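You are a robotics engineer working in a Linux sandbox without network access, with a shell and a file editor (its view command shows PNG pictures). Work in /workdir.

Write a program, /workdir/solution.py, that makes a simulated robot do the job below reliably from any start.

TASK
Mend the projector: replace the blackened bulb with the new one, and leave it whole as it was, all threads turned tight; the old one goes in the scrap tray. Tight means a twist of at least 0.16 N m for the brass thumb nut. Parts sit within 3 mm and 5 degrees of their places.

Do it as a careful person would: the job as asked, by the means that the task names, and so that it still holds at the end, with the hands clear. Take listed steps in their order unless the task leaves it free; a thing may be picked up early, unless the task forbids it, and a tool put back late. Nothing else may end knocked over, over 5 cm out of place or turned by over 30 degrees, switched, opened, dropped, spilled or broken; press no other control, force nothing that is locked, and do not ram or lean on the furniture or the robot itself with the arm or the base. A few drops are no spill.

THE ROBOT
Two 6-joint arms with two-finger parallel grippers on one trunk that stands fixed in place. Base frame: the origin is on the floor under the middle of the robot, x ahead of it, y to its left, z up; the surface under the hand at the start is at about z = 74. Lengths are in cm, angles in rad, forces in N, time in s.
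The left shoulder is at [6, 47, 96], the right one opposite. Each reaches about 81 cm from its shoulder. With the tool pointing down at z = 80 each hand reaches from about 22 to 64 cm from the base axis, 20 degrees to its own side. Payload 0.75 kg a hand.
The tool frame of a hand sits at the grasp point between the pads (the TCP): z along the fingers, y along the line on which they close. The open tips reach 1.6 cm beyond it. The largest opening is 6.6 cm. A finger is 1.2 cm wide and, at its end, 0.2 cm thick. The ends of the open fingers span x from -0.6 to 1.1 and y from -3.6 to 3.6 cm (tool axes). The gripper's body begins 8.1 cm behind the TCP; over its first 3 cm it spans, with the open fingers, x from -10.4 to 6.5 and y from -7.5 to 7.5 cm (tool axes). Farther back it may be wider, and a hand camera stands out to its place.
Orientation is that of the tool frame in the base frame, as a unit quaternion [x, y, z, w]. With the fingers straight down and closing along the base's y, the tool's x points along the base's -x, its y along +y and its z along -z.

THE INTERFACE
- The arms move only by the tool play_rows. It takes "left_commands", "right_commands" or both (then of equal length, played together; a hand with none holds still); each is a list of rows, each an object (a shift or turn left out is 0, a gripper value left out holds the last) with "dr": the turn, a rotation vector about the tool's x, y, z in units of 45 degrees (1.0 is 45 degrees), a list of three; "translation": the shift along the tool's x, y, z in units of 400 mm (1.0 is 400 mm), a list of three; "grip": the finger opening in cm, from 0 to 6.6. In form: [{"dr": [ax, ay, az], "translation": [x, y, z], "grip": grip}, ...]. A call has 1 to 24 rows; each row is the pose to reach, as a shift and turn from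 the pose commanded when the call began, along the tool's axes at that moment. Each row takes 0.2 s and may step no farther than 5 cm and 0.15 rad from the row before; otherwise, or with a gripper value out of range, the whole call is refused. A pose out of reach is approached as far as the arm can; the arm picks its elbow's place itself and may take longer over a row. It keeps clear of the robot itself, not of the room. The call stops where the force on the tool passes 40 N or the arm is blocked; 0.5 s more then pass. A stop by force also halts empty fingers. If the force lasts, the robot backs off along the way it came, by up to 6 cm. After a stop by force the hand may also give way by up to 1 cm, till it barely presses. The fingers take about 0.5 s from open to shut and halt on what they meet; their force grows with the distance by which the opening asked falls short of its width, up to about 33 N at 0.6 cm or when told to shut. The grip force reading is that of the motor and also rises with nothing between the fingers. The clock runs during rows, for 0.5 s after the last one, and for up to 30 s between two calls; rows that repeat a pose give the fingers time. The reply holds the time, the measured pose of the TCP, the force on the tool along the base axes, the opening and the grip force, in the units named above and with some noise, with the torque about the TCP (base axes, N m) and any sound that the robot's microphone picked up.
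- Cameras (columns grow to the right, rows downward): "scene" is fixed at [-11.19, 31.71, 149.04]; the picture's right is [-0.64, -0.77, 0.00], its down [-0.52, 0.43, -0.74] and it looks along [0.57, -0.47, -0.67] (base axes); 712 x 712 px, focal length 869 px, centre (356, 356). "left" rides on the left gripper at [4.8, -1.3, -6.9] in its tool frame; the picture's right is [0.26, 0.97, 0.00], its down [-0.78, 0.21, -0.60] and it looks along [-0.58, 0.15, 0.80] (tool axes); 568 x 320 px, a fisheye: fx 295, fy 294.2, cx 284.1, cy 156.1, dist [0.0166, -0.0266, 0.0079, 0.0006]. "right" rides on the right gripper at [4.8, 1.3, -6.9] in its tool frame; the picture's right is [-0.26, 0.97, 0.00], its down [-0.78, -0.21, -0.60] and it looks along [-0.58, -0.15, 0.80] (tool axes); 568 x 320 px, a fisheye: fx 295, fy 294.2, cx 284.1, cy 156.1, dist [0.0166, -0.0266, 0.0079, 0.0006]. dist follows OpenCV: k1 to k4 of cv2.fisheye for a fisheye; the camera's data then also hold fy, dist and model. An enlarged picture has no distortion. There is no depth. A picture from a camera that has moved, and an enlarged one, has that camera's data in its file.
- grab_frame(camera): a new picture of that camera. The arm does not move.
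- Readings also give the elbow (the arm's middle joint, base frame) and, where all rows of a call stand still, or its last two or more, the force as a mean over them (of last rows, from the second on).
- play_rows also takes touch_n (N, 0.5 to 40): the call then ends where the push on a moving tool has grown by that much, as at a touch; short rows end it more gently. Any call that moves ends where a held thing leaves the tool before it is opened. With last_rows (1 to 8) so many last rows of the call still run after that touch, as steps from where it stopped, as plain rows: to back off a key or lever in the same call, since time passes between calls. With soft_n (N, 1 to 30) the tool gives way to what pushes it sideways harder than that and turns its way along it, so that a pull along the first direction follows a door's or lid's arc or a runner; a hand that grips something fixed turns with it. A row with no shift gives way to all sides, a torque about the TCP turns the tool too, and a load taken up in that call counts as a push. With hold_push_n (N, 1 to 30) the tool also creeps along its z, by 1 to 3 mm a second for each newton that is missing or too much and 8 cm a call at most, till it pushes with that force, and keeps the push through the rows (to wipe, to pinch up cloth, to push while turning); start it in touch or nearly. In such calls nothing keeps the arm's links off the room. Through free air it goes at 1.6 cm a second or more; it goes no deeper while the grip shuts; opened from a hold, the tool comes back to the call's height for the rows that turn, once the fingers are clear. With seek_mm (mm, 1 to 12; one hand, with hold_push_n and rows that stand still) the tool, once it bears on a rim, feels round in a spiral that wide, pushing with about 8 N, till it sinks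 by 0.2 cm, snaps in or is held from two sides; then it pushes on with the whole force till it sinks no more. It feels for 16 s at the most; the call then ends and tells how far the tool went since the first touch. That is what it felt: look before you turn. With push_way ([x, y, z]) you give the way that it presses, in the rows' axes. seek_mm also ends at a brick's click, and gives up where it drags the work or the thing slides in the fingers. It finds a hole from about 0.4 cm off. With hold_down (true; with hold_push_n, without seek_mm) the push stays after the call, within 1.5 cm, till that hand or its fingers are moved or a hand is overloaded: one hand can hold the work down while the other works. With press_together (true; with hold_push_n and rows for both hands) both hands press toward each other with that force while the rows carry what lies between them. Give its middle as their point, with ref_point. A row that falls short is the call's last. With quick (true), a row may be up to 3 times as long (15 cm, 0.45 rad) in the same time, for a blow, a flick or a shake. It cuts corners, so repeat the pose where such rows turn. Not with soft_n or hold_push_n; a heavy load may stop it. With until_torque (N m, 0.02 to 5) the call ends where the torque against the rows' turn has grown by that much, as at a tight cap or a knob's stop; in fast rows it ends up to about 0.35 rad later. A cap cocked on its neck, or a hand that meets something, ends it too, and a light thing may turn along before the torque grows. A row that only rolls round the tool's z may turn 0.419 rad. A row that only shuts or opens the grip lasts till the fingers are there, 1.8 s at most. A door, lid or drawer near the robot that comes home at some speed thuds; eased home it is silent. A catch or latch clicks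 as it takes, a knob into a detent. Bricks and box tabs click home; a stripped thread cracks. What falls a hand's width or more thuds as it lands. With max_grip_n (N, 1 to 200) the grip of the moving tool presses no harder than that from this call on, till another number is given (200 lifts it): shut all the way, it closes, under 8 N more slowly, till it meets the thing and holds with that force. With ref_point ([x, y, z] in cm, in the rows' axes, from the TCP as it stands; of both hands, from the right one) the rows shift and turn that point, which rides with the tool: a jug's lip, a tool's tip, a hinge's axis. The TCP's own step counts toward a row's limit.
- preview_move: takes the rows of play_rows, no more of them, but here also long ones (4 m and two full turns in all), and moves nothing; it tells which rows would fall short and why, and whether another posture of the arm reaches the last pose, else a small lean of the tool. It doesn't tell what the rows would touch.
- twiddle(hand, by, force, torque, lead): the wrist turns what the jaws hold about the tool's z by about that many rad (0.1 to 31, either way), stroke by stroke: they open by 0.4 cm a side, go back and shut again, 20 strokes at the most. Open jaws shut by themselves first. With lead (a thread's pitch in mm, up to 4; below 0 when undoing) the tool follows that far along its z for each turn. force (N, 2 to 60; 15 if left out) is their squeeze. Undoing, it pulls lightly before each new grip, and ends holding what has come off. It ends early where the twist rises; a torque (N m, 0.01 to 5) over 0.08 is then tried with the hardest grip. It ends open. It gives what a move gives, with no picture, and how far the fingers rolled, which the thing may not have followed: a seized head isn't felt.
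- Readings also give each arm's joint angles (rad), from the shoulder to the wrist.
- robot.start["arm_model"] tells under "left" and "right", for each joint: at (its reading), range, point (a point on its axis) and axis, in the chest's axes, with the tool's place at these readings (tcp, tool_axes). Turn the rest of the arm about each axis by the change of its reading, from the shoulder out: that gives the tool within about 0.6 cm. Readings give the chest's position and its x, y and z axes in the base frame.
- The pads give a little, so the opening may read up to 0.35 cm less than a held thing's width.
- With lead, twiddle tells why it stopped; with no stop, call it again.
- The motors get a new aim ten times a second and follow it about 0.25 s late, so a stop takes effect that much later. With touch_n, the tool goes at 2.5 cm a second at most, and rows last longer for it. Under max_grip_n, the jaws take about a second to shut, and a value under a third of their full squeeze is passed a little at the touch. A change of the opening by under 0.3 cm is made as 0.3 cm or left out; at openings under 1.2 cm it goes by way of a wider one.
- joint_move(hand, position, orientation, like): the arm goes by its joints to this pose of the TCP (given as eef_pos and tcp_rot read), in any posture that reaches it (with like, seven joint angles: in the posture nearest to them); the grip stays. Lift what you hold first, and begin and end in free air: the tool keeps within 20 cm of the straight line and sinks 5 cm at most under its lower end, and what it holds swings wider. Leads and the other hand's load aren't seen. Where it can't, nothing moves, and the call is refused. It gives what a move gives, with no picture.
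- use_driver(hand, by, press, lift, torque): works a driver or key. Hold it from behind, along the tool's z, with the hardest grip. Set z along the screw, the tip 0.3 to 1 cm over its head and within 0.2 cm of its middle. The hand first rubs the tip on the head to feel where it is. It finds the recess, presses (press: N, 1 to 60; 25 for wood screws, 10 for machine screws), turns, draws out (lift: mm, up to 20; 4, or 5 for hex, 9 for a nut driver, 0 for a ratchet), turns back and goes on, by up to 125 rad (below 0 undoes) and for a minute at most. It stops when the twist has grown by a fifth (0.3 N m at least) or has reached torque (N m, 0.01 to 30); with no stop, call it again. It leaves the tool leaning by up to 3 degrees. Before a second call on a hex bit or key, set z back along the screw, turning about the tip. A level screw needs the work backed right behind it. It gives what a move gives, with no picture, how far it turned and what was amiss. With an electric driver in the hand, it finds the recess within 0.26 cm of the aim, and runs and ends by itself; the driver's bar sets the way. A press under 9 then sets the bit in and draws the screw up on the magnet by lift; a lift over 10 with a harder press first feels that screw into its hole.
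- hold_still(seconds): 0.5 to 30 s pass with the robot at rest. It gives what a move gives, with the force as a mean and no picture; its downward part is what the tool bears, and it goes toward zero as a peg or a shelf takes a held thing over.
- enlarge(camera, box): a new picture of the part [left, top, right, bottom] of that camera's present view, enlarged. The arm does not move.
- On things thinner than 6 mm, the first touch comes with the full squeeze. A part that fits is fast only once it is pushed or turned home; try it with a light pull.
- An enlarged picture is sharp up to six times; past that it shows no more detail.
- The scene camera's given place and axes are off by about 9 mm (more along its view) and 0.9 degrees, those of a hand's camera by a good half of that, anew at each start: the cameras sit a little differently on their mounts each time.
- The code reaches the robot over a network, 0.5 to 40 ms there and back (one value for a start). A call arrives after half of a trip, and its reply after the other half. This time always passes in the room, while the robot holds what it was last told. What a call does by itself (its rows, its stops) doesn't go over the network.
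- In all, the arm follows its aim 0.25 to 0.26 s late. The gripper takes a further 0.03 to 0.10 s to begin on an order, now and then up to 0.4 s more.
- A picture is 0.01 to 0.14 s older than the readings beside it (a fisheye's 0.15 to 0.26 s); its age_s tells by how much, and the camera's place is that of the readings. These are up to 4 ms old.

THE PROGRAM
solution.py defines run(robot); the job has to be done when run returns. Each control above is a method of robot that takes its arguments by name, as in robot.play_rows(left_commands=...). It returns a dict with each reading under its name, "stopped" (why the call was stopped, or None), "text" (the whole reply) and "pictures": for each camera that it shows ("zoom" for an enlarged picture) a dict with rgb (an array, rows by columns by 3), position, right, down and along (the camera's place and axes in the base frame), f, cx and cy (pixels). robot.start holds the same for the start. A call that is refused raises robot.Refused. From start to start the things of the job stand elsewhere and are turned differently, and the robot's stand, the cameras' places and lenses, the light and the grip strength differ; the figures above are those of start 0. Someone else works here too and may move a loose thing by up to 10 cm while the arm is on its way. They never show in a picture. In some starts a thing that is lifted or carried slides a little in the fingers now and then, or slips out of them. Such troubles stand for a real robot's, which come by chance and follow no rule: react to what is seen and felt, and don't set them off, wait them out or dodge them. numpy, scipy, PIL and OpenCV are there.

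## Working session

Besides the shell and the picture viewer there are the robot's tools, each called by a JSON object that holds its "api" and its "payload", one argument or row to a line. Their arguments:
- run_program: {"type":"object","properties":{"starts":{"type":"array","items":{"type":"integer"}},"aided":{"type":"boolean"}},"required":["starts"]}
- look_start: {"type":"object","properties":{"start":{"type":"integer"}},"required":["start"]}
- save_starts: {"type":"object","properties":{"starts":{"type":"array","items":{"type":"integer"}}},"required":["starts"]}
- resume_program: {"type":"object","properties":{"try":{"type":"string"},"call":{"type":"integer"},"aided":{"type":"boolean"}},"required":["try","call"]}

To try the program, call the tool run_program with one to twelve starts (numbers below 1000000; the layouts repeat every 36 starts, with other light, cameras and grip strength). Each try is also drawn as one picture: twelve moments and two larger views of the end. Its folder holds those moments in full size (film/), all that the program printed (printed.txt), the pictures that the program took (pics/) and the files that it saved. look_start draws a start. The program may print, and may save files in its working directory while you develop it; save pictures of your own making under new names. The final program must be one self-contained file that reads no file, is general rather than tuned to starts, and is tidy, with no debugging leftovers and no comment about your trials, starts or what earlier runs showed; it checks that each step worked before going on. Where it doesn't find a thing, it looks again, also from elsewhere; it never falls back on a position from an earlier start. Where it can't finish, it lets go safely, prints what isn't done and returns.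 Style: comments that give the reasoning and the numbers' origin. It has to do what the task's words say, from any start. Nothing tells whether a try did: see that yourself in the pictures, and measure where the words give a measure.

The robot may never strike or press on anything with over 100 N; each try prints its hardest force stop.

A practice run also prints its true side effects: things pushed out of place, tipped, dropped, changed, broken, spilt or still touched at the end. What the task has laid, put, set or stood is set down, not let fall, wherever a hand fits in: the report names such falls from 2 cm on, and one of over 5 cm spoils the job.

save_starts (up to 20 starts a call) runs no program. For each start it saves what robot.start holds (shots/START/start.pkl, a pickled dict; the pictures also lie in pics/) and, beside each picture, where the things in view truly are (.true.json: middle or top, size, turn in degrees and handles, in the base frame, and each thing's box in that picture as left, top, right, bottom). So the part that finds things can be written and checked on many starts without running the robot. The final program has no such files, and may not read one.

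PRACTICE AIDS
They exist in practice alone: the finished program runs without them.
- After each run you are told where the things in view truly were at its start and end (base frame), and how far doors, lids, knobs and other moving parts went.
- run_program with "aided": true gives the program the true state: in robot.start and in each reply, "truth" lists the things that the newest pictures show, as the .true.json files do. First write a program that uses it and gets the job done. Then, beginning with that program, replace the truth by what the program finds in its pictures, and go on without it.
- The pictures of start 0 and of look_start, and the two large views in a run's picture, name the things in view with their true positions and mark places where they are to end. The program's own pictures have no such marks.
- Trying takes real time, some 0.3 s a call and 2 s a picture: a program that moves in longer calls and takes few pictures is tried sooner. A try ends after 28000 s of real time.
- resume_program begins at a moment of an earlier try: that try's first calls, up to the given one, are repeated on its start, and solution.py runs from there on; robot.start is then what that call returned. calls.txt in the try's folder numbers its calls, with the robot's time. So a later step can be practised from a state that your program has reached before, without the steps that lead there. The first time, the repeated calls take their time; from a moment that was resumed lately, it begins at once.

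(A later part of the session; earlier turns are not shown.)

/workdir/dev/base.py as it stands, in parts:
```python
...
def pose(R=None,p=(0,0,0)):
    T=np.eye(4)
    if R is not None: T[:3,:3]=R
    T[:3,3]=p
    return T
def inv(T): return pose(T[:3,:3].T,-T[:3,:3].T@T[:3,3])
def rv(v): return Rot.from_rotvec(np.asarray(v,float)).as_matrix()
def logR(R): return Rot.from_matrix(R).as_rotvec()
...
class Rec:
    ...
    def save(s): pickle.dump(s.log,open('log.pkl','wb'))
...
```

```bash
cd /workdir; ls runs/005_start0; head -56 runs/005_start0/printed.txt | cut -c1-130; cat > dev/sheet.py <<'E'
import sys,glob
from PIL import Image,ImageDraw
def sheet(fs,cols,w,out='/workdir/pics/a.jpg'):
    ims=[Image.open(f).convert('RGB') for f in fs]
    h=int(w*min(i.height/i.width for i in ims))
    W=Image.new('RGB',(cols*w,h*((len(ims)+cols-1)//cols)))
    for k,(i,f) in enumerate(zip(ims,fs)):
        s=min(w/i.width,h/i.height); i=i.resize((int(i.width*s),int(i.height*s)),Image.LANCZOS)
        ImageDraw.Draw(i).text((3,3),f.split('/')[-1][:-4],fill=(0,255,0))
        W.paste(i,((k%cols)*w,(k//cols)*h))
    W.save(out,quality=88)
if __name__=='__main__': sheet(sys.argv[3:],int(sys.argv[1]),int(sys.argv[2]))
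E
python3 dev/sheet.py 3 568 $(ls runs/005_start0/pics/*left.png | tail -n +2)
```

```text
calls.txt
film
film.png
log.pkl
pics
printed.txt
solution.py
 go 0 [-0.19 -0.11 -0.01] [-0.46 -0.46  0.11] [3.1, 2.4, 1.9]
 go 0 [ 0.17 -0.12  0.05] [-0.23  0.11 -0.11] [-4.9, 6.6, -2.5]
 go 1 [-0.03  0.11 -0.12] [-0.11  0.11 -0.11] [-4.7, 6.3, -2.6]
 go 2 [-0.12  0.04 -0.12] [ 0.    0.11 -0.11] [-1.4, 1.4, 1.1]
 go 3 [-0.08  0.03  0.14] [-0.11  0.    0.23] [2.1, -4.3, 1.7]
small steps
0 1 [36.72, 6.96, 100.65] [0.915, 0.545, 0.0, 0.958, 0.007, 1.644, 0.908] [-0.4, -0.4, 0.0]
0 1 [36.72, 6.96, 100.65] [0.915, 0.545, 0.0, 0.958, 0.007, 1.644, 0.908] [-0.1, 0.2, -0.9]
0 1 [36.67, 7.04, 100.5] [0.915, 0.545, 0.0, 0.963, 0.007, 1.644, 0.908] [3.2, -5.3, 2.2]
0 1 [36.67, 7.03, 100.5] [0.915, 0.545, 0.0, 0.963, 0.007, 1.644, 0.908] [3.2, -4.6, 2.0]
0 -1 [36.67, 7.03, 100.5] [0.915, 0.545, 0.0, 0.963, 0.007, 1.644, 0.908] [4.0, -5.1, 2.7]
0 -1 [36.67, 7.03, 100.5] [0.915, 0.545, 0.0, 0.963, 0.007, 1.644, 0.908] [-0.2, -0.1, -0.3]
0 -1 [36.67, 7.03, 100.5] [0.915, 0.545, 0.0, 0.963, 0.007, 1.644, 0.908] [-0.3, 0.3, -0.1]
0 -1 [36.68, 7.02, 100.57] [0.915, 0.545, 0.0, 0.962, 0.007, 1.646, 0.908] [-3.4, 4.1, -3.3]
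0 -1 [36.75, 7.01, 100.69] [0.913, 0.545, 0.0, 0.956, 0.007, 1.648, 0.906] [-4.1, 5.3, -2.5]
0 -1 [36.87, 7.03, 100.92] [0.911, 0.545, 0.0, 0.948, 0.007, 1.651, 0.904] [-4.9, 6.3, -3.2]
0 -1 [36.99, 7.0, 100.97] [0.909, 0.548, 0.0, 0.942, 0.007, 1.653, 0.902] [-5.1, 6.4, -2.3]
0 -1 [37.09, 6.98, 100.9] [0.908, 0.552, 0.0, 0.937, 0.007, 1.655, 0.902] [-5.0, 7.1, -2.8]
0 1 [37.1, 6.98, 100.9] [0.908, 0.552, 0.0, 0.937, 0.007, 1.655, 0.902] [-3.3, 4.7, -1.7]
0 1 [37.1, 6.98, 100.9] [0.908, 0.552, 0.0, 0.937, 0.007, 1.655, 0.902] [-3.3, 3.7, -1.8]
0 1 [37.09, 6.99, 100.9] [0.908, 0.552, 0.0, 0.939, 0.007, 1.655, 0.902] [-0.2, -1.1, -0.2]
0 1 [37.02, 7.01, 100.83] [0.909, 0.552, 0.0, 0.941, 0.007, 1.653, 0.902] [2.9, -3.2, 0.8]
1 1 [36.93, 7.07, 100.52] [0.909, 0.55, 0.0, 0.951, 0.007, 1.649, 0.902] [4.3, -5.4, 1.9]
1 1 [36.88, 7.15, 100.29] [0.909, 0.55, 0.0, 0.96, 0.007, 1.648, 0.902] [4.9, -6.7, 1.3]
1 1 [36.86, 7.19, 100.18] [0.909, 0.55, 0.0, 0.963, 0.007, 1.644, 0.902] [4.9, -6.9, 2.5]
1 1 [36.88, 7.18, 100.0] [0.909, 0.55, 0.0, 0.97, 0.007, 1.639, 0.902] [6.3, -8.1, 2.5]
1 -1 [36.87, 7.18, 99.96] [0.909, 0.55, 0.0, 0.972, 0.007, 1.637, 0.902] [4.1, -6.9, 1.6]
1 -1 [36.87, 7.18, 99.96] [0.909, 0.55, 0.0, 0.972, 0.007, 1.637, 0.902] [5.2, -6.6, 0.9]
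1 -1 [36.88, 7.18, 99.96] [0.909, 0.55, 0.0, 0.97, 0.007, 1.639, 0.902] [1.2, -1.2, -1.0]
1 -1 [36.88, 7.18, 99.96] [0.909, 0.55, 0.0, 0.97, 0.007, 1.639, 0.902] [-0.4, 1.2, -2.5]
1 -1 [36.9, 7.11, 100.21] [0.909, 0.552, 0.0, 0.962, 0.007, 1.642, 0.902] [-2.4, 2.3, -2.6]
1 -1 [36.93, 6.99, 100.46] [0.911, 0.552, 0.0, 0.953, 0.007, 1.646, 0.904] [-2.3, 4.6, -3.2]
1 -1 [36.91, 6.9, 100.64] [0.911, 0.552, 0.0, 0.946, 0.007, 1.648, 0.906] [-4.2, 6.3, -2.5]
1 -1 [36.9, 6.8, 100.89] [0.913, 0.552, 0.0, 0.939, 0.007, 1.651, 0.906] [-4.6, 7.0, -2.6]
1 1 [36.9, 6.8, 100.9] [0.913, 0.552, 0.0, 0.939, 0.007, 1.651, 0.906] [-4.7, 6.0, -2.5]
1 1 [36.9, 6.8, 100.9] [0.913, 0.552, 0.0, 0.939, 0.007, 1.651, 0.906] [-2.3, 3.1, -0.8]
1 1 [36.89, 6.81, 100.87] [0.913, 0.552, 0.0, 0.941, 0.007, 1.651, 0.906] [3.0, -4.0, 1.3]
1 1 [36.8, 6.93, 100.53] [0.913, 0.55, 0.0, 0.953, 0.007, 1.646, 0.906] [3.7, -5.6, 2.6]
2 1 [36.8, 6.92, 100.52] [0.913, 0.55, 0.0, 0.953, 0.007, 1.646, 0.906] [2.0, -3.8, 1.7]
2 1 [36.79, 6.94, 100.26] [0.913, 0.55, 0.0, 0.962, 0.007, 1.639, 0.906] [4.2, -5.9, 1.8]
2 1 [36.82, 6.9, 100.26] [0.913, 0.55, 0.0, 0.962, 0.007, 1.635, 0.906] [2.5, -4.5, 2.0]
2 1 [36.8, 6.9, 100.07] [0.913, 0.55, 0.0, 0.969, 0.007, 1.632, 0.906] [4.0, -5.4, 2.2]
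2 -1 [36.8, 6.9, 100.06] [0.913, 0.55, 0.0, 0.969, 0.007, 1.632, 0.906] [3.5, -3.7, 0.1]
2 -1 [36.77, 6.94, 100.06] [0.913, 0.55, 0.0, 0.967, 0.007, 1.634, 0.906] [0.6, -0.5, -1.5]
2 -1 [36.78, 6.95, 100.05] [0.913, 0.55, 0.0, 0.967, 0.007, 1.635, 0.906] [0.0, -1.6, -0.6]
2 -1 [36.71, 7.02, 100.1] [0.913, 0.55, 0.0, 0.967, 0.007, 1.639, 0.906] [-1.8, 2.0, -2.5]
2 -1 [36.69, 7.05, 100.1] [0.913, 0.55, 0.0, 0.967, 0.007, 1.641, 0.906] [-0.8, 0.9, -1.9]
2 -1 [36.7, 7.04, 100.28] [0.913, 0.55, 0.0, 0.96, 0.007, 1.646, 0.906] [-0.6, 0.7, -2.1]
2 -1 [36.7, 7.04, 100.28] [0.913, 0.55, 0.0, 0.96, 0.007, 1.646, 0.906] [-0.4, 0.3, -1.6]
2 -1 [36.71, 7.05, 100.43] [0.913, 0.552, 0.0, 0.955, 0.007, 1.651, 0.906] [-1.4, 1.9, -3.4]
2 1 [36.71, 7.0, 100.55] [0.913, 0.552, 0.0, 0.951, 0.007, 1.655, 0.906] [-0.9, 3.0, -1.9]
2 1 [36.71, 7.0, 100.55] [0.913, 0.552, 0.0, 0.951, 0.007, 1.655, 0.906] [-1.5, 2.7, -1.8]
2 1 [36.78, 6.94, 100.47] [0.913, 0.55, 0.0, 0.955, 0.007, 1.646, 0.906] [5.1, -5.6, 1.8]
2 1 [36.75, 6.96, 100.34] [0.913, 0.55, 0.0, 0.958, 0.007, 1.644, 0.906] [5.1, -6.2, 2.7]
 go 0 [-0.14  0.04 -0.06] [-0.11 -0.11 -0.23] [3.8, -4.6, 0.5]
 go 1 [-0.08 -0.06  0.48] [-0.23 -0.23  0.  ] [6.3, -6.8, 0.4]
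```

View /workdir/pics/a.jpg

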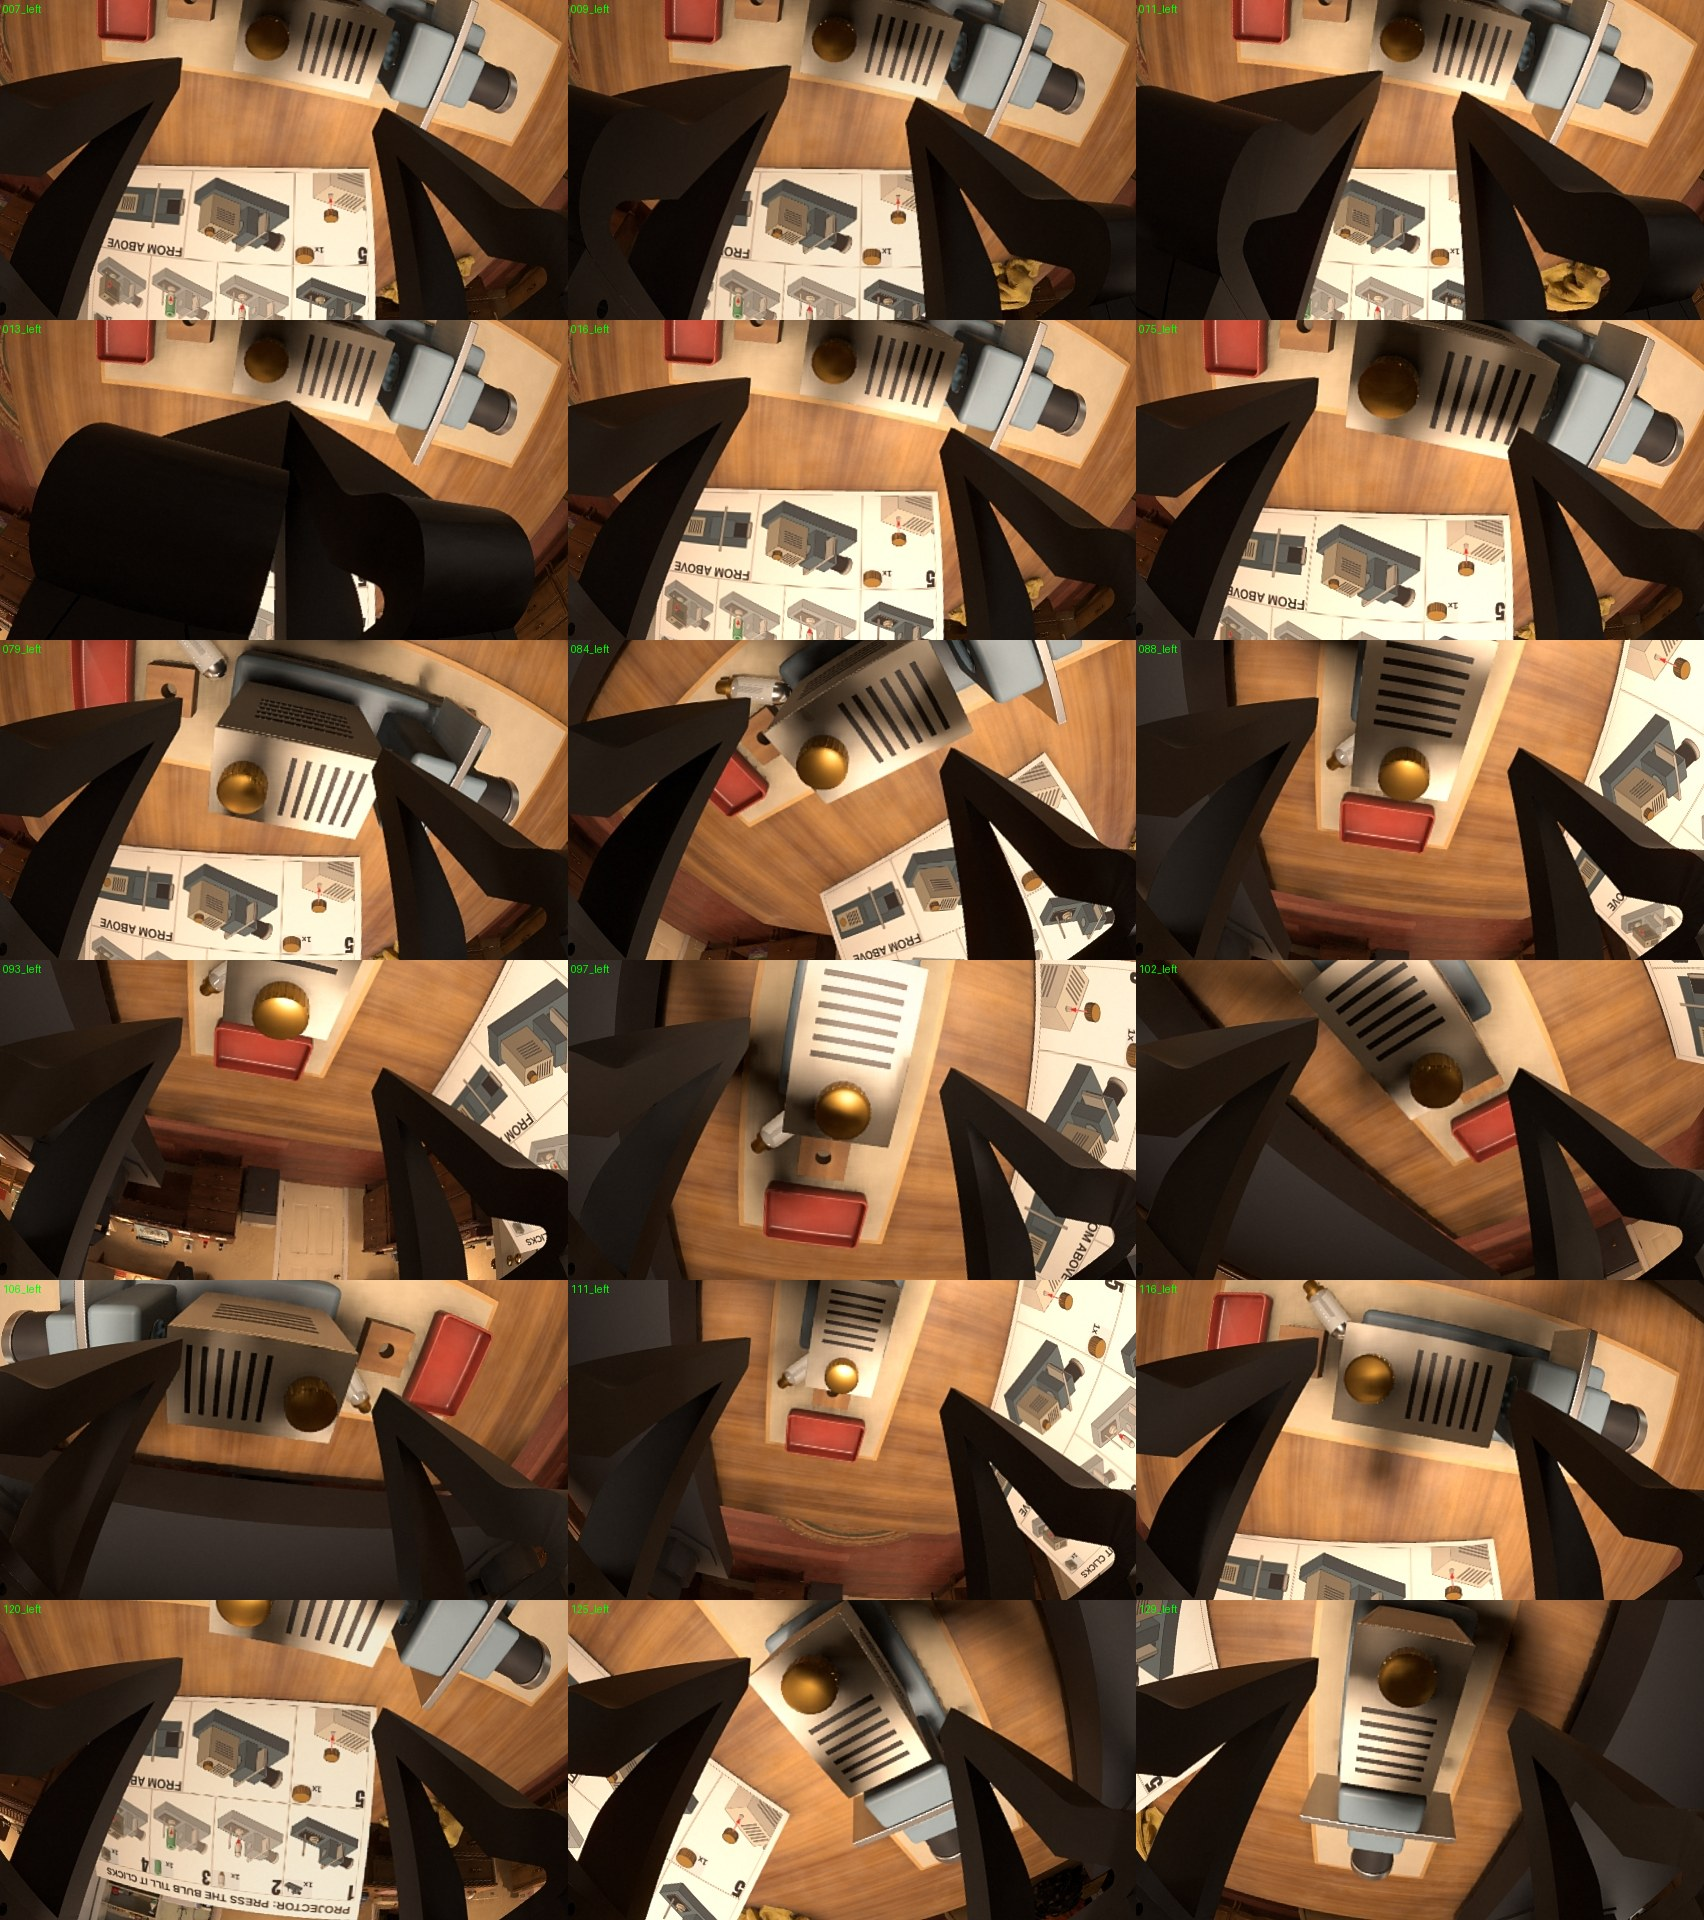

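```bash
cd /workdir/dev && cat > cam.py <<'E'
import json
from PIL import Image
class Cam:
    def __init__(s,pic):
        s.rgb=pic['rgb']; s.f=np.array([pic['f'],pic.get('fy',pic['f'])]); s.c=np.array([pic['cx'],pic['cy']])
        s.k=np.array(pic['dist']) if pic.get('model')=='fisheye' else None
        R=np.column_stack([pic['right'],pic['down'],pic['along']]); u,_,v=np.linalg.svd(R)
        s.T=pose(u@v,pic['position']); s.T0=s.T.copy()
    def px(s,P,T=None):
        T=s.T if T is None else T
        Q=(np.asarray(P,float)-T[:3,3])@T[:3,:3]
        if s.k is None: return Q[...,:2]/np.maximum(Q[...,2:],1e-3)*s.f+s.c-0.5
        r=np.linalg.norm(Q[...,:2],axis=-1,keepdims=True)+1e-9; t=np.arctan2(r,Q[...,2:]); t2=np.minimum(t*t,2.0)
        return Q[...,:2]/r*t*(1+t2*(s.k[0]+t2*(s.k[1]+t2*(s.k[2]+t2*s.k[3]))))*s.f+s.c-0.5
    def ray(s,uv,T=None):
        T=s.T if T is None else T
        m=(np.asarray(uv,float)+0.5-s.c)/s.f
        if s.k is None: d=np.concatenate([m,np.ones_like(m[...,:1])],-1)
        else:
            td=np.linalg.norm(m,axis=-1,keepdims=True)+1e-9; t=td.copy()
            for _ in range(8):
                t2=t*t; t=td/(1+t2*(s.k[0]+t2*(s.k[1]+t2*(s.k[2]+t2*s.k[3]))))
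            d=np.concatenate([m/td*np.sin(t),np.cos(t)],-1)
        return d/np.linalg.norm(d,axis=-1,keepdims=True)@T[:3,:3].T
    def onz(s,uv,z):
        d=s.ray(uv); return s.T[:3,3]+d*((z-s.T[2,3])/d[...,2:])
    def ortho(s,x0,x1,y0,y1,z,res):
        X,Y=np.meshgrid(np.arange(x0,x1,res),np.arange(y0,y1,res),indexing='ij')
        uv=s.px(np.stack([X,Y,np.full_like(X,z)],-1)).astype(np.float32)
        return cv2.remap(s.rgb,uv[...,0],uv[...,1],cv2.INTER_LINEAR)
def loadpic(f):
    d=json.load(open(f[:-4]+'.json')); d['rgb']=np.array(Image.open(f).convert('RGB')); return d
E
cat > t1.py <<'E'
exec(open('base.py').read()); exec(open('cam.py').read())
import glob
# rectified cover tops from the scene views
ims=[]
for f,(x,y) in [('../runs/004_start22/pics/009_zoom.png',(41.7,17.9)),('../runs/005_start0/pics/111_left.png',(36.7,7.9)),('../runs/005_start0/pics/116_left.png',(36.7,7.9)),('../runs/005_start0/pics/129_left.png',(36.7,7.9))]:
    c=Cam(loadpic(f)); o=c.ortho(x-6,x+6,y-8,y+8,89.2,0.025)
    for k in range(0,480,40): o[k,::4]=(0,255,0)
    for k in range(0,640,40): o[::4,k]=(0,255,0)
    cv2.rectangle(o,(int(3.2*40),int(3.1*40)),(int(12.8*40),int(8.9*40)),(255,0,255),1)
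    ims.append(o)
Image.fromarray(np.vstack([np.hstack(ims[:2]),np.hstack(ims[2:])])).save('../pics/a.jpg',quality=90)
E
python3 t1.py
```

```text
(no output)
```

View /workdir/pics/a.jpg

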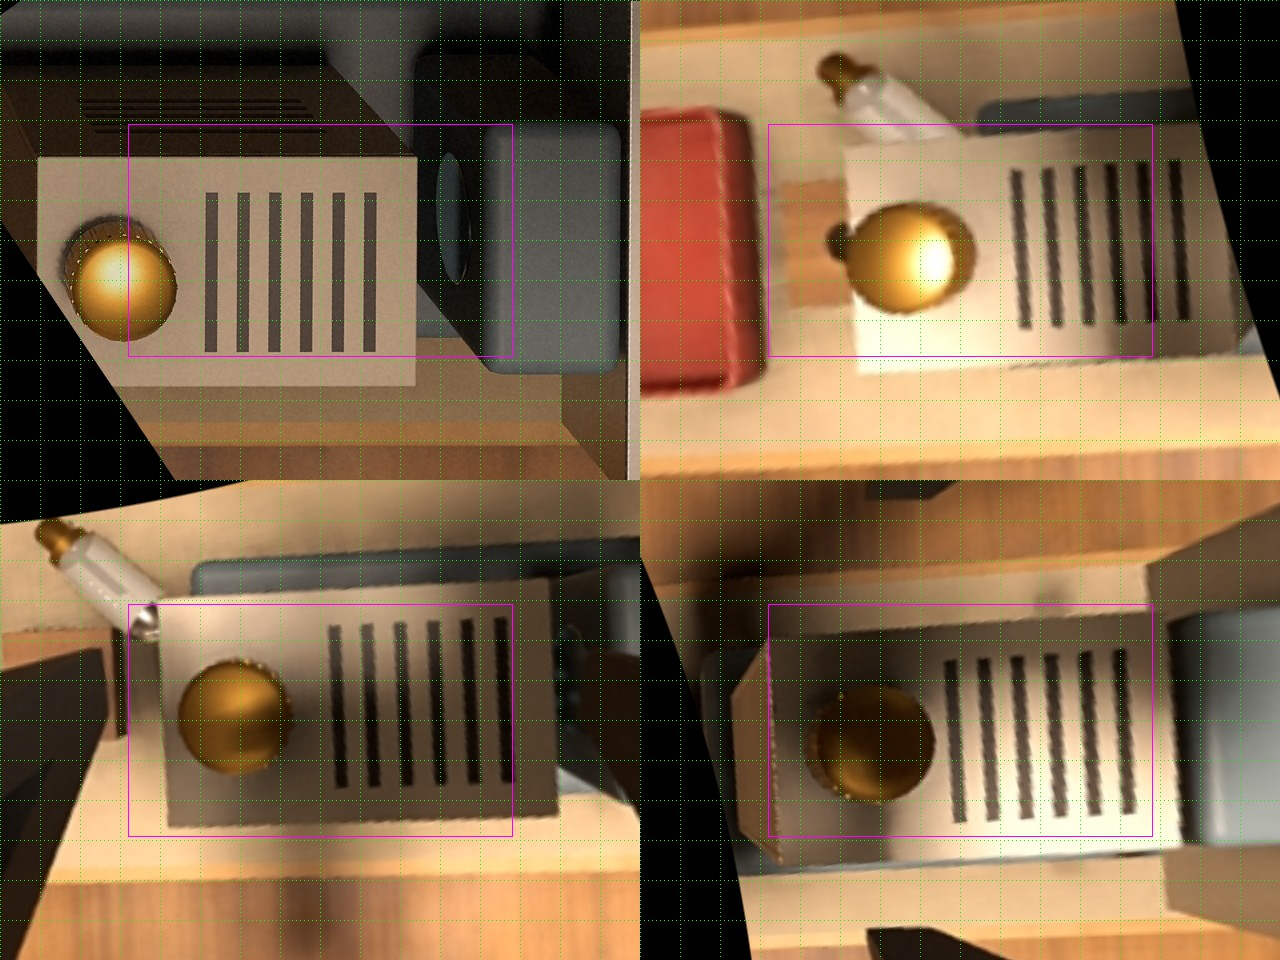

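```bash
cd /workdir/dev && cat > edge.py <<'E'
from scipy import ndimage as ndi
def seg(a,b,step=0.4,pol=0,side=None,trim=0.1):
    """samples: point(3), tangent(3), brighter side(3) (zeros if unknown)"""
    a=np.array(a,float); b=np.array(b,float); L=np.linalg.norm(b-a); d=(b-a)/L
    n=max(1,int((L-2*trim)/step)); t=trim+(np.arange(n)+.5)/n*(L-2*trim)
    s=np.zeros(3) if side is None else np.array(side,float)
    return np.hstack([a+t[:,None]*d,np.tile(d,(n,1)),np.tile(s,(n,1))])
def slots():
    E=[]
    for k in range(6):
        y=2.4+0.8*k
        for s in (-1,1):
            E.append(seg([-2,y+s*.15,89.21],[2,y+s*.15,89.21],0.45,side=[0,s,0],trim=.2))
            E+= [seg([2*s,y-.15,89.21],[2*s,y+.15,89.21],0.3,side=[s,0,0])]*2
    return np.vstack(E)
def rect(x0,x1,y0,y1,z,step=.5):
    c=[[x0,y0,z],[x1,y0,z],[x1,y1,z],[x0,y1,z]]
    return np.vstack([seg(c[i],c[(i+1)%4],step,trim=.3) for i in range(4)])
def prep(rgb,s=0.8):
    return cv2.GaussianBlur(np.log(rgb.astype(np.float32)+12),(0,0),s)
def samp(L,uv):
    uv=uv.astype(np.float32)
    return cv2.remap(L,uv[...,0],uv[...,1],cv2.INTER_CUBIC,borderMode=cv2.BORDER_REPLICATE)
def search(cam,L,E,T,R,mask=None,minc=0.025):
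    P=E[:,:3]; u=cam.px(P,T); t=cam.px(P+E[:,3:6]*.02,T)-u; t/=np.linalg.norm(t,axis=1,keepdims=True)+1e-12
    n=np.stack([-t[:,1],t[:,0]],1)
    pol=np.sign(((cam.px(P+E[:,6:9]*.02,T)-u)*n).sum(1))*(np.abs(E[:,6:9]).sum(1)>0)
    k=np.arange(-R-1,R+1.01,0.5)
    base=u[:,None]+k[None,:,None]*n[:,None]
    w=np.where(np.abs(E[:,3:6]).sum(1)>0,1.,0.)[:,None,None]
    V=(samp(L,base)*2+samp(L,base+t[:,None]*w)+samp(L,base-t[:,None]*w))/4
    G=V[:,2:]-V[:,:-2]; k=k[1:-1]
    S=np.where(pol[:,None]!=0,G.mean(2)*pol[:,None],np.sqrt((G**2).mean(2)))
    pk=(S[:,1:-1]>=S[:,2:])&(S[:,1:-1]>S[:,:-2])
    sc=np.where(pk,np.minimum(S[:,1:-1],0.25)*np.exp(-0.5*(k[1:-1]/(R*0.9))**2),0)
    j=sc.argmax(1)+1; i=np.arange(len(P))
    a,b,c=S[i,j-1],S[i,j],S[i,j+1]
    d=k[j]+0.25*(a-c)/np.minimum(a-2*b+c,-1e-9)
    H,W=L.shape[:2]
    ok=(sc.max(1)>0)&(b>minc)&(u[:,0]>3)&(u[:,0]<W-4)&(u[:,1]>3)&(u[:,1]<H-4)
    if mask is not None:
        q=np.clip(np.round(u).astype(int),0,[W-1,H-1]); ok&=~mask[q[:,1],q[:,0]]
    return u+d[:,None]*n,n,ok,b
def blocked(P,C,boxes):
    out=np.zeros(len(P),bool); D=C-P; D=np.where(np.abs(D)<1e-9,1e-9,D)
    for lo,hi in boxes:
        a=(np.array(lo)-P)/D; b=(np.array(hi)-P)/D
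        t0=np.minimum(a,b).max(1); t1=np.maximum(a,b).min(1)
        out|=(t1>np.maximum(t0,0)+0.004)&(t0<1)
    return out
def bump(T,x,c):
    R=rv(x[:3]); return pose(R@T[:3,:3],R@(T[:3,3]-c)+c+x[3:])
def fit(cam,E,T,radii,mask=None,boxes=(),L=None,prior=(0.1,3)):
    L=prep(cam.rgb) if L is None else L
    for R in radii:
        F=E[~blocked(E[:,:3],T[:3,3],boxes)]
        m,n,ok,b=search(cam,L,F,T,R,mask)
        P=F[ok,:3]; m=m[ok]; n=n[ok]; c=T[:3,3].copy()
        if len(P)<10: return T,0,9,None
        for it in range(5):
            r=((cam.px(P,T)-m)*n).sum(1)
            J=np.stack([((cam.px(P,bump(T,e*1e-4,c))-m)*n).sum(1)-r for e in np.eye(6)],1)/1e-4
            s=max(0.25,R*0.35*0.7**it); w=1/(1+(r/s)**2)**2
            H=(J*w[:,None]).T@J/s**2+np.diag([prior[0]**-2]*3+[prior[1]**-2]*3)
            T=bump(T,-np.linalg.solve(H,(J*w[:,None]).T@r/s**2),c)
    r=((cam.px(P,T)-m)*n).sum(1)
    return T,int((abs(r)<0.7).sum()),np.median(abs(r)),np.sqrt(np.diag(np.linalg.inv(H)))
def find_slots(cam,xr,yr,angs=range(-8,9,2),scales=(0.93,1,1.07),z=89.2,res=0.06):
    o=cam.ortho(xr[0]-4,xr[1]+4,yr[0]-4,yr[1]+4,z,res)
    g=np.log(o.astype(np.float32).mean(2)+12); g=cv2.GaussianBlur(g,(0,0),0.06/res)-cv2.GaussianBlur(g,(0,0),0.4/res)
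    a=np.arange(-3.3,3.31,res); X,Y=np.meshgrid(a,a,indexing='ij'); best=(-1,)
    for an in angs:
        for sc in scales:
            c,s=np.cos(np.radians(an))/sc,np.sin(np.radians(an))/sc
            x=c*X+s*Y; y=-s*X+c*Y
            t=-((abs(x)<2)&(abs(y)<2.2)&(abs((y%0.8)-0.4)<0.15)).astype(np.float32)
            t=cv2.GaussianBlur(t,(0,0),0.08/res)-cv2.GaussianBlur(t,(0,0),0.4/res)
            M=cv2.matchTemplate(g,t,cv2.TM_CCOEFF_NORMED); _,v,_,l=cv2.minMaxLoc(M)
            if v>best[0]: best=(v,xr[0]-4+l[1]*res+3.3,yr[0]-4+l[0]*res+3.3,an,sc)
    return best
def from_slots(cam,b,z=89.2):
    """camera pose in the projector frame"""
    v,x,y,an,sc=b; R=rv([0,0,-np.radians(an)])
    return pose(R@cam.T[:3,:3],R@(cam.T[:3,3]-[x,y,z])/sc+[0,4.4,z])
def draw(cam,E,T,k=2,col=(0,255,0),im=None):
    im=cv2.resize(cam.rgb,None,fx=k,fy=k,interpolation=cv2.INTER_CUBIC) if im is None else im
    for u in cam.px(E[:,:3],T):
        if np.all(np.abs(u)<5000): cv2.circle(im,(int((u[0]+.5)*k),int((u[1]+.5)*k)),1,col,-1)
    return im
E
cat > t2.py <<'E'
for f in ('base','cam','edge'): exec(open(f+'.py').read())
import glob
fs=sorted(glob.glob('../runs/005_start0/pics/*left.png'))
COVER=([-2.88,-1.98,79.4],[2.88,7.58,89.18]); NUT=([-1.3,-1.3,89.2],[1.3,1.3,90.7])
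E1=np.vstack([slots(),rect(-2.9,2.9,-2,7.6,89.2)])
EB=rect(-9.5,9.5,-22.6,39.4,75,1.0)
out={}
for f in fs[1:]:
    c=Cam(loadpic(f)); b=find_slots(c,(33,40),(6,13))
    if b[0]<0.4: print(f[-12:],b); continue
    mask=ndi.binary_dilation(ndi.binary_opening(c.rgb.max(2)<45,iterations=6),iterations=4)
    T=from_slots(c,b); T,n,m,sd=fit(c,slots(),T,[3,3,2],mask,[NUT]); T,n,m,sd=fit(c,E1,T,[3,2,1.5],mask,[NUT])
    W=T.copy(); W[:2,3]+=[36.7,5.1]
    print(f[-12:],np.round(b,2),n,round(m,2),'dp',W[:3,3]-c.T[:3,3],'dR',np.degrees(logR(W[:3,:3]@c.T[:3,:3].T)),'sd',np.degrees(sd[:3]))
    out[f]=T
    Image.fromarray(draw(c,np.vstack([E1,EB]),T)).save('../pics/o_'+f[-12:])
pickle.dump(out,open('t2.pkl','wb'))
E
python3 t2.py; python3 sheet.py 2 900 ../pics/o_{079,097,106,129}_left.png
```

```text
007_left.png [ 0.79 36.2  10.34  4.    1.  ] 155 0.12 dp [0.08 0.42 0.09] dR [-2.93 -0.6  -3.55] sd [0.24 0.33 0.09]
009_left.png [ 0.76 36.2  10.28  4.    1.  ] 155 0.17 dp [ 0.02  0.37 -0.03] dR [-2.62 -0.62 -3.67] sd [0.27 0.33 0.11]
011_left.png [ 0.74 36.2  10.28  4.    1.  ] 151 0.12 dp [-0.03  0.37 -0.04] dR [-2.65 -0.8  -3.63] sd [0.26 0.32 0.1 ]
013_left.png [ 0.72 36.2  10.28  4.    1.  ] 154 0.1 dp [ 0.09  0.39 -0.02] dR [-2.68 -0.49 -3.57] sd [0.26 0.31 0.1 ]
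016_left.png [ 0.8  36.26 10.34  4.    1.  ] 159 0.15 dp [ 0.    0.42 -0.04] dR [-2.89 -0.77 -3.54] sd [0.25 0.32 0.09]
075_left.png [ 0.76 36.32 10.1   4.    1.07] 153 0.13 dp [ 0.26  0.41 -0.18] dR [-2.63 -0.25 -3.33] sd [0.14 0.16 0.07]
079_left.png [ 0.73 36.5  10.4   4.    1.  ] 168 0.17 dp [0.16 0.38 0.04] dR [-2.96  0.02 -3.17] sd [0.13 0.12 0.08]
084_left.png [ 0.75 36.62 10.58  2.    1.07] 162 0.14 dp [ 0.23 -0.15 -0.6 ] dR [-2.75 -0.58 -3.2 ] sd [0.14 0.16 0.07]
088_left.png [ 0.69 36.8  11.06  4.    1.  ] 153 0.14 dp [ 0.07 -0.83 -0.24] dR [-2.83 -0.27 -3.12] sd [0.14 0.25 0.05]
093_left.png (0.21649862825870514, 32.3, 6.38, 8, 1)
097_left.png [ 0.51 36.98 10.04  4.    1.07] 125 0.13 dp [-0.06  0.32 -0.69] dR [-3.17  0.47 -3.82] sd [0.3  0.58 0.06]
102_left.png [ 0.73 37.1  10.94  4.    1.  ] 142 0.16 dp [-0.27 -0.85 -0.23] dR [-3.26  0.13 -3.16] sd [0.16 0.21 0.07]
106_left.png [ 0.92 37.46 10.46  4.    1.  ] 159 0.18 dp [-0.82 -0.72  0.01] dR [-2.85  0.3  -3.33] sd [0.14 0.14 0.07]
111_left.png [ 0.77 36.8  11.36  4.    1.  ] 152 0.14 dp [ 0.2  -0.94 -0.16] dR [-2.22 -0.14 -3.54] sd [0.27 0.45 0.09]
116_left.png [ 0.82 36.26 10.4   2.    1.07] 168 0.17 dp [-0.13  0.41 -0.18] dR [-3.93 -1.52 -2.77] sd [0.2  0.38 0.06]
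120_left.png [ 0.48 36.68  9.86  4.    1.  ] 101 0.13 dp [-0.23  0.39 -0.03] dR [-1.37 -1.07 -3.59] sd [0.16 0.46 0.12]
125_left.png [ 0.78 36.86  9.98  4.    1.07] 164 0.1 dp [-0.6   0.67  0.08] dR [-2.9  -0.58 -3.66] sd [0.12 0.17 0.07]
129_left.png [ 0.84 37.1   9.86  4.    1.07] 171 0.09 dp [-0.78  0.48  0.2 ] dR [-2.92  0.62 -3.15] sd [0.11 0.18 0.06]
```

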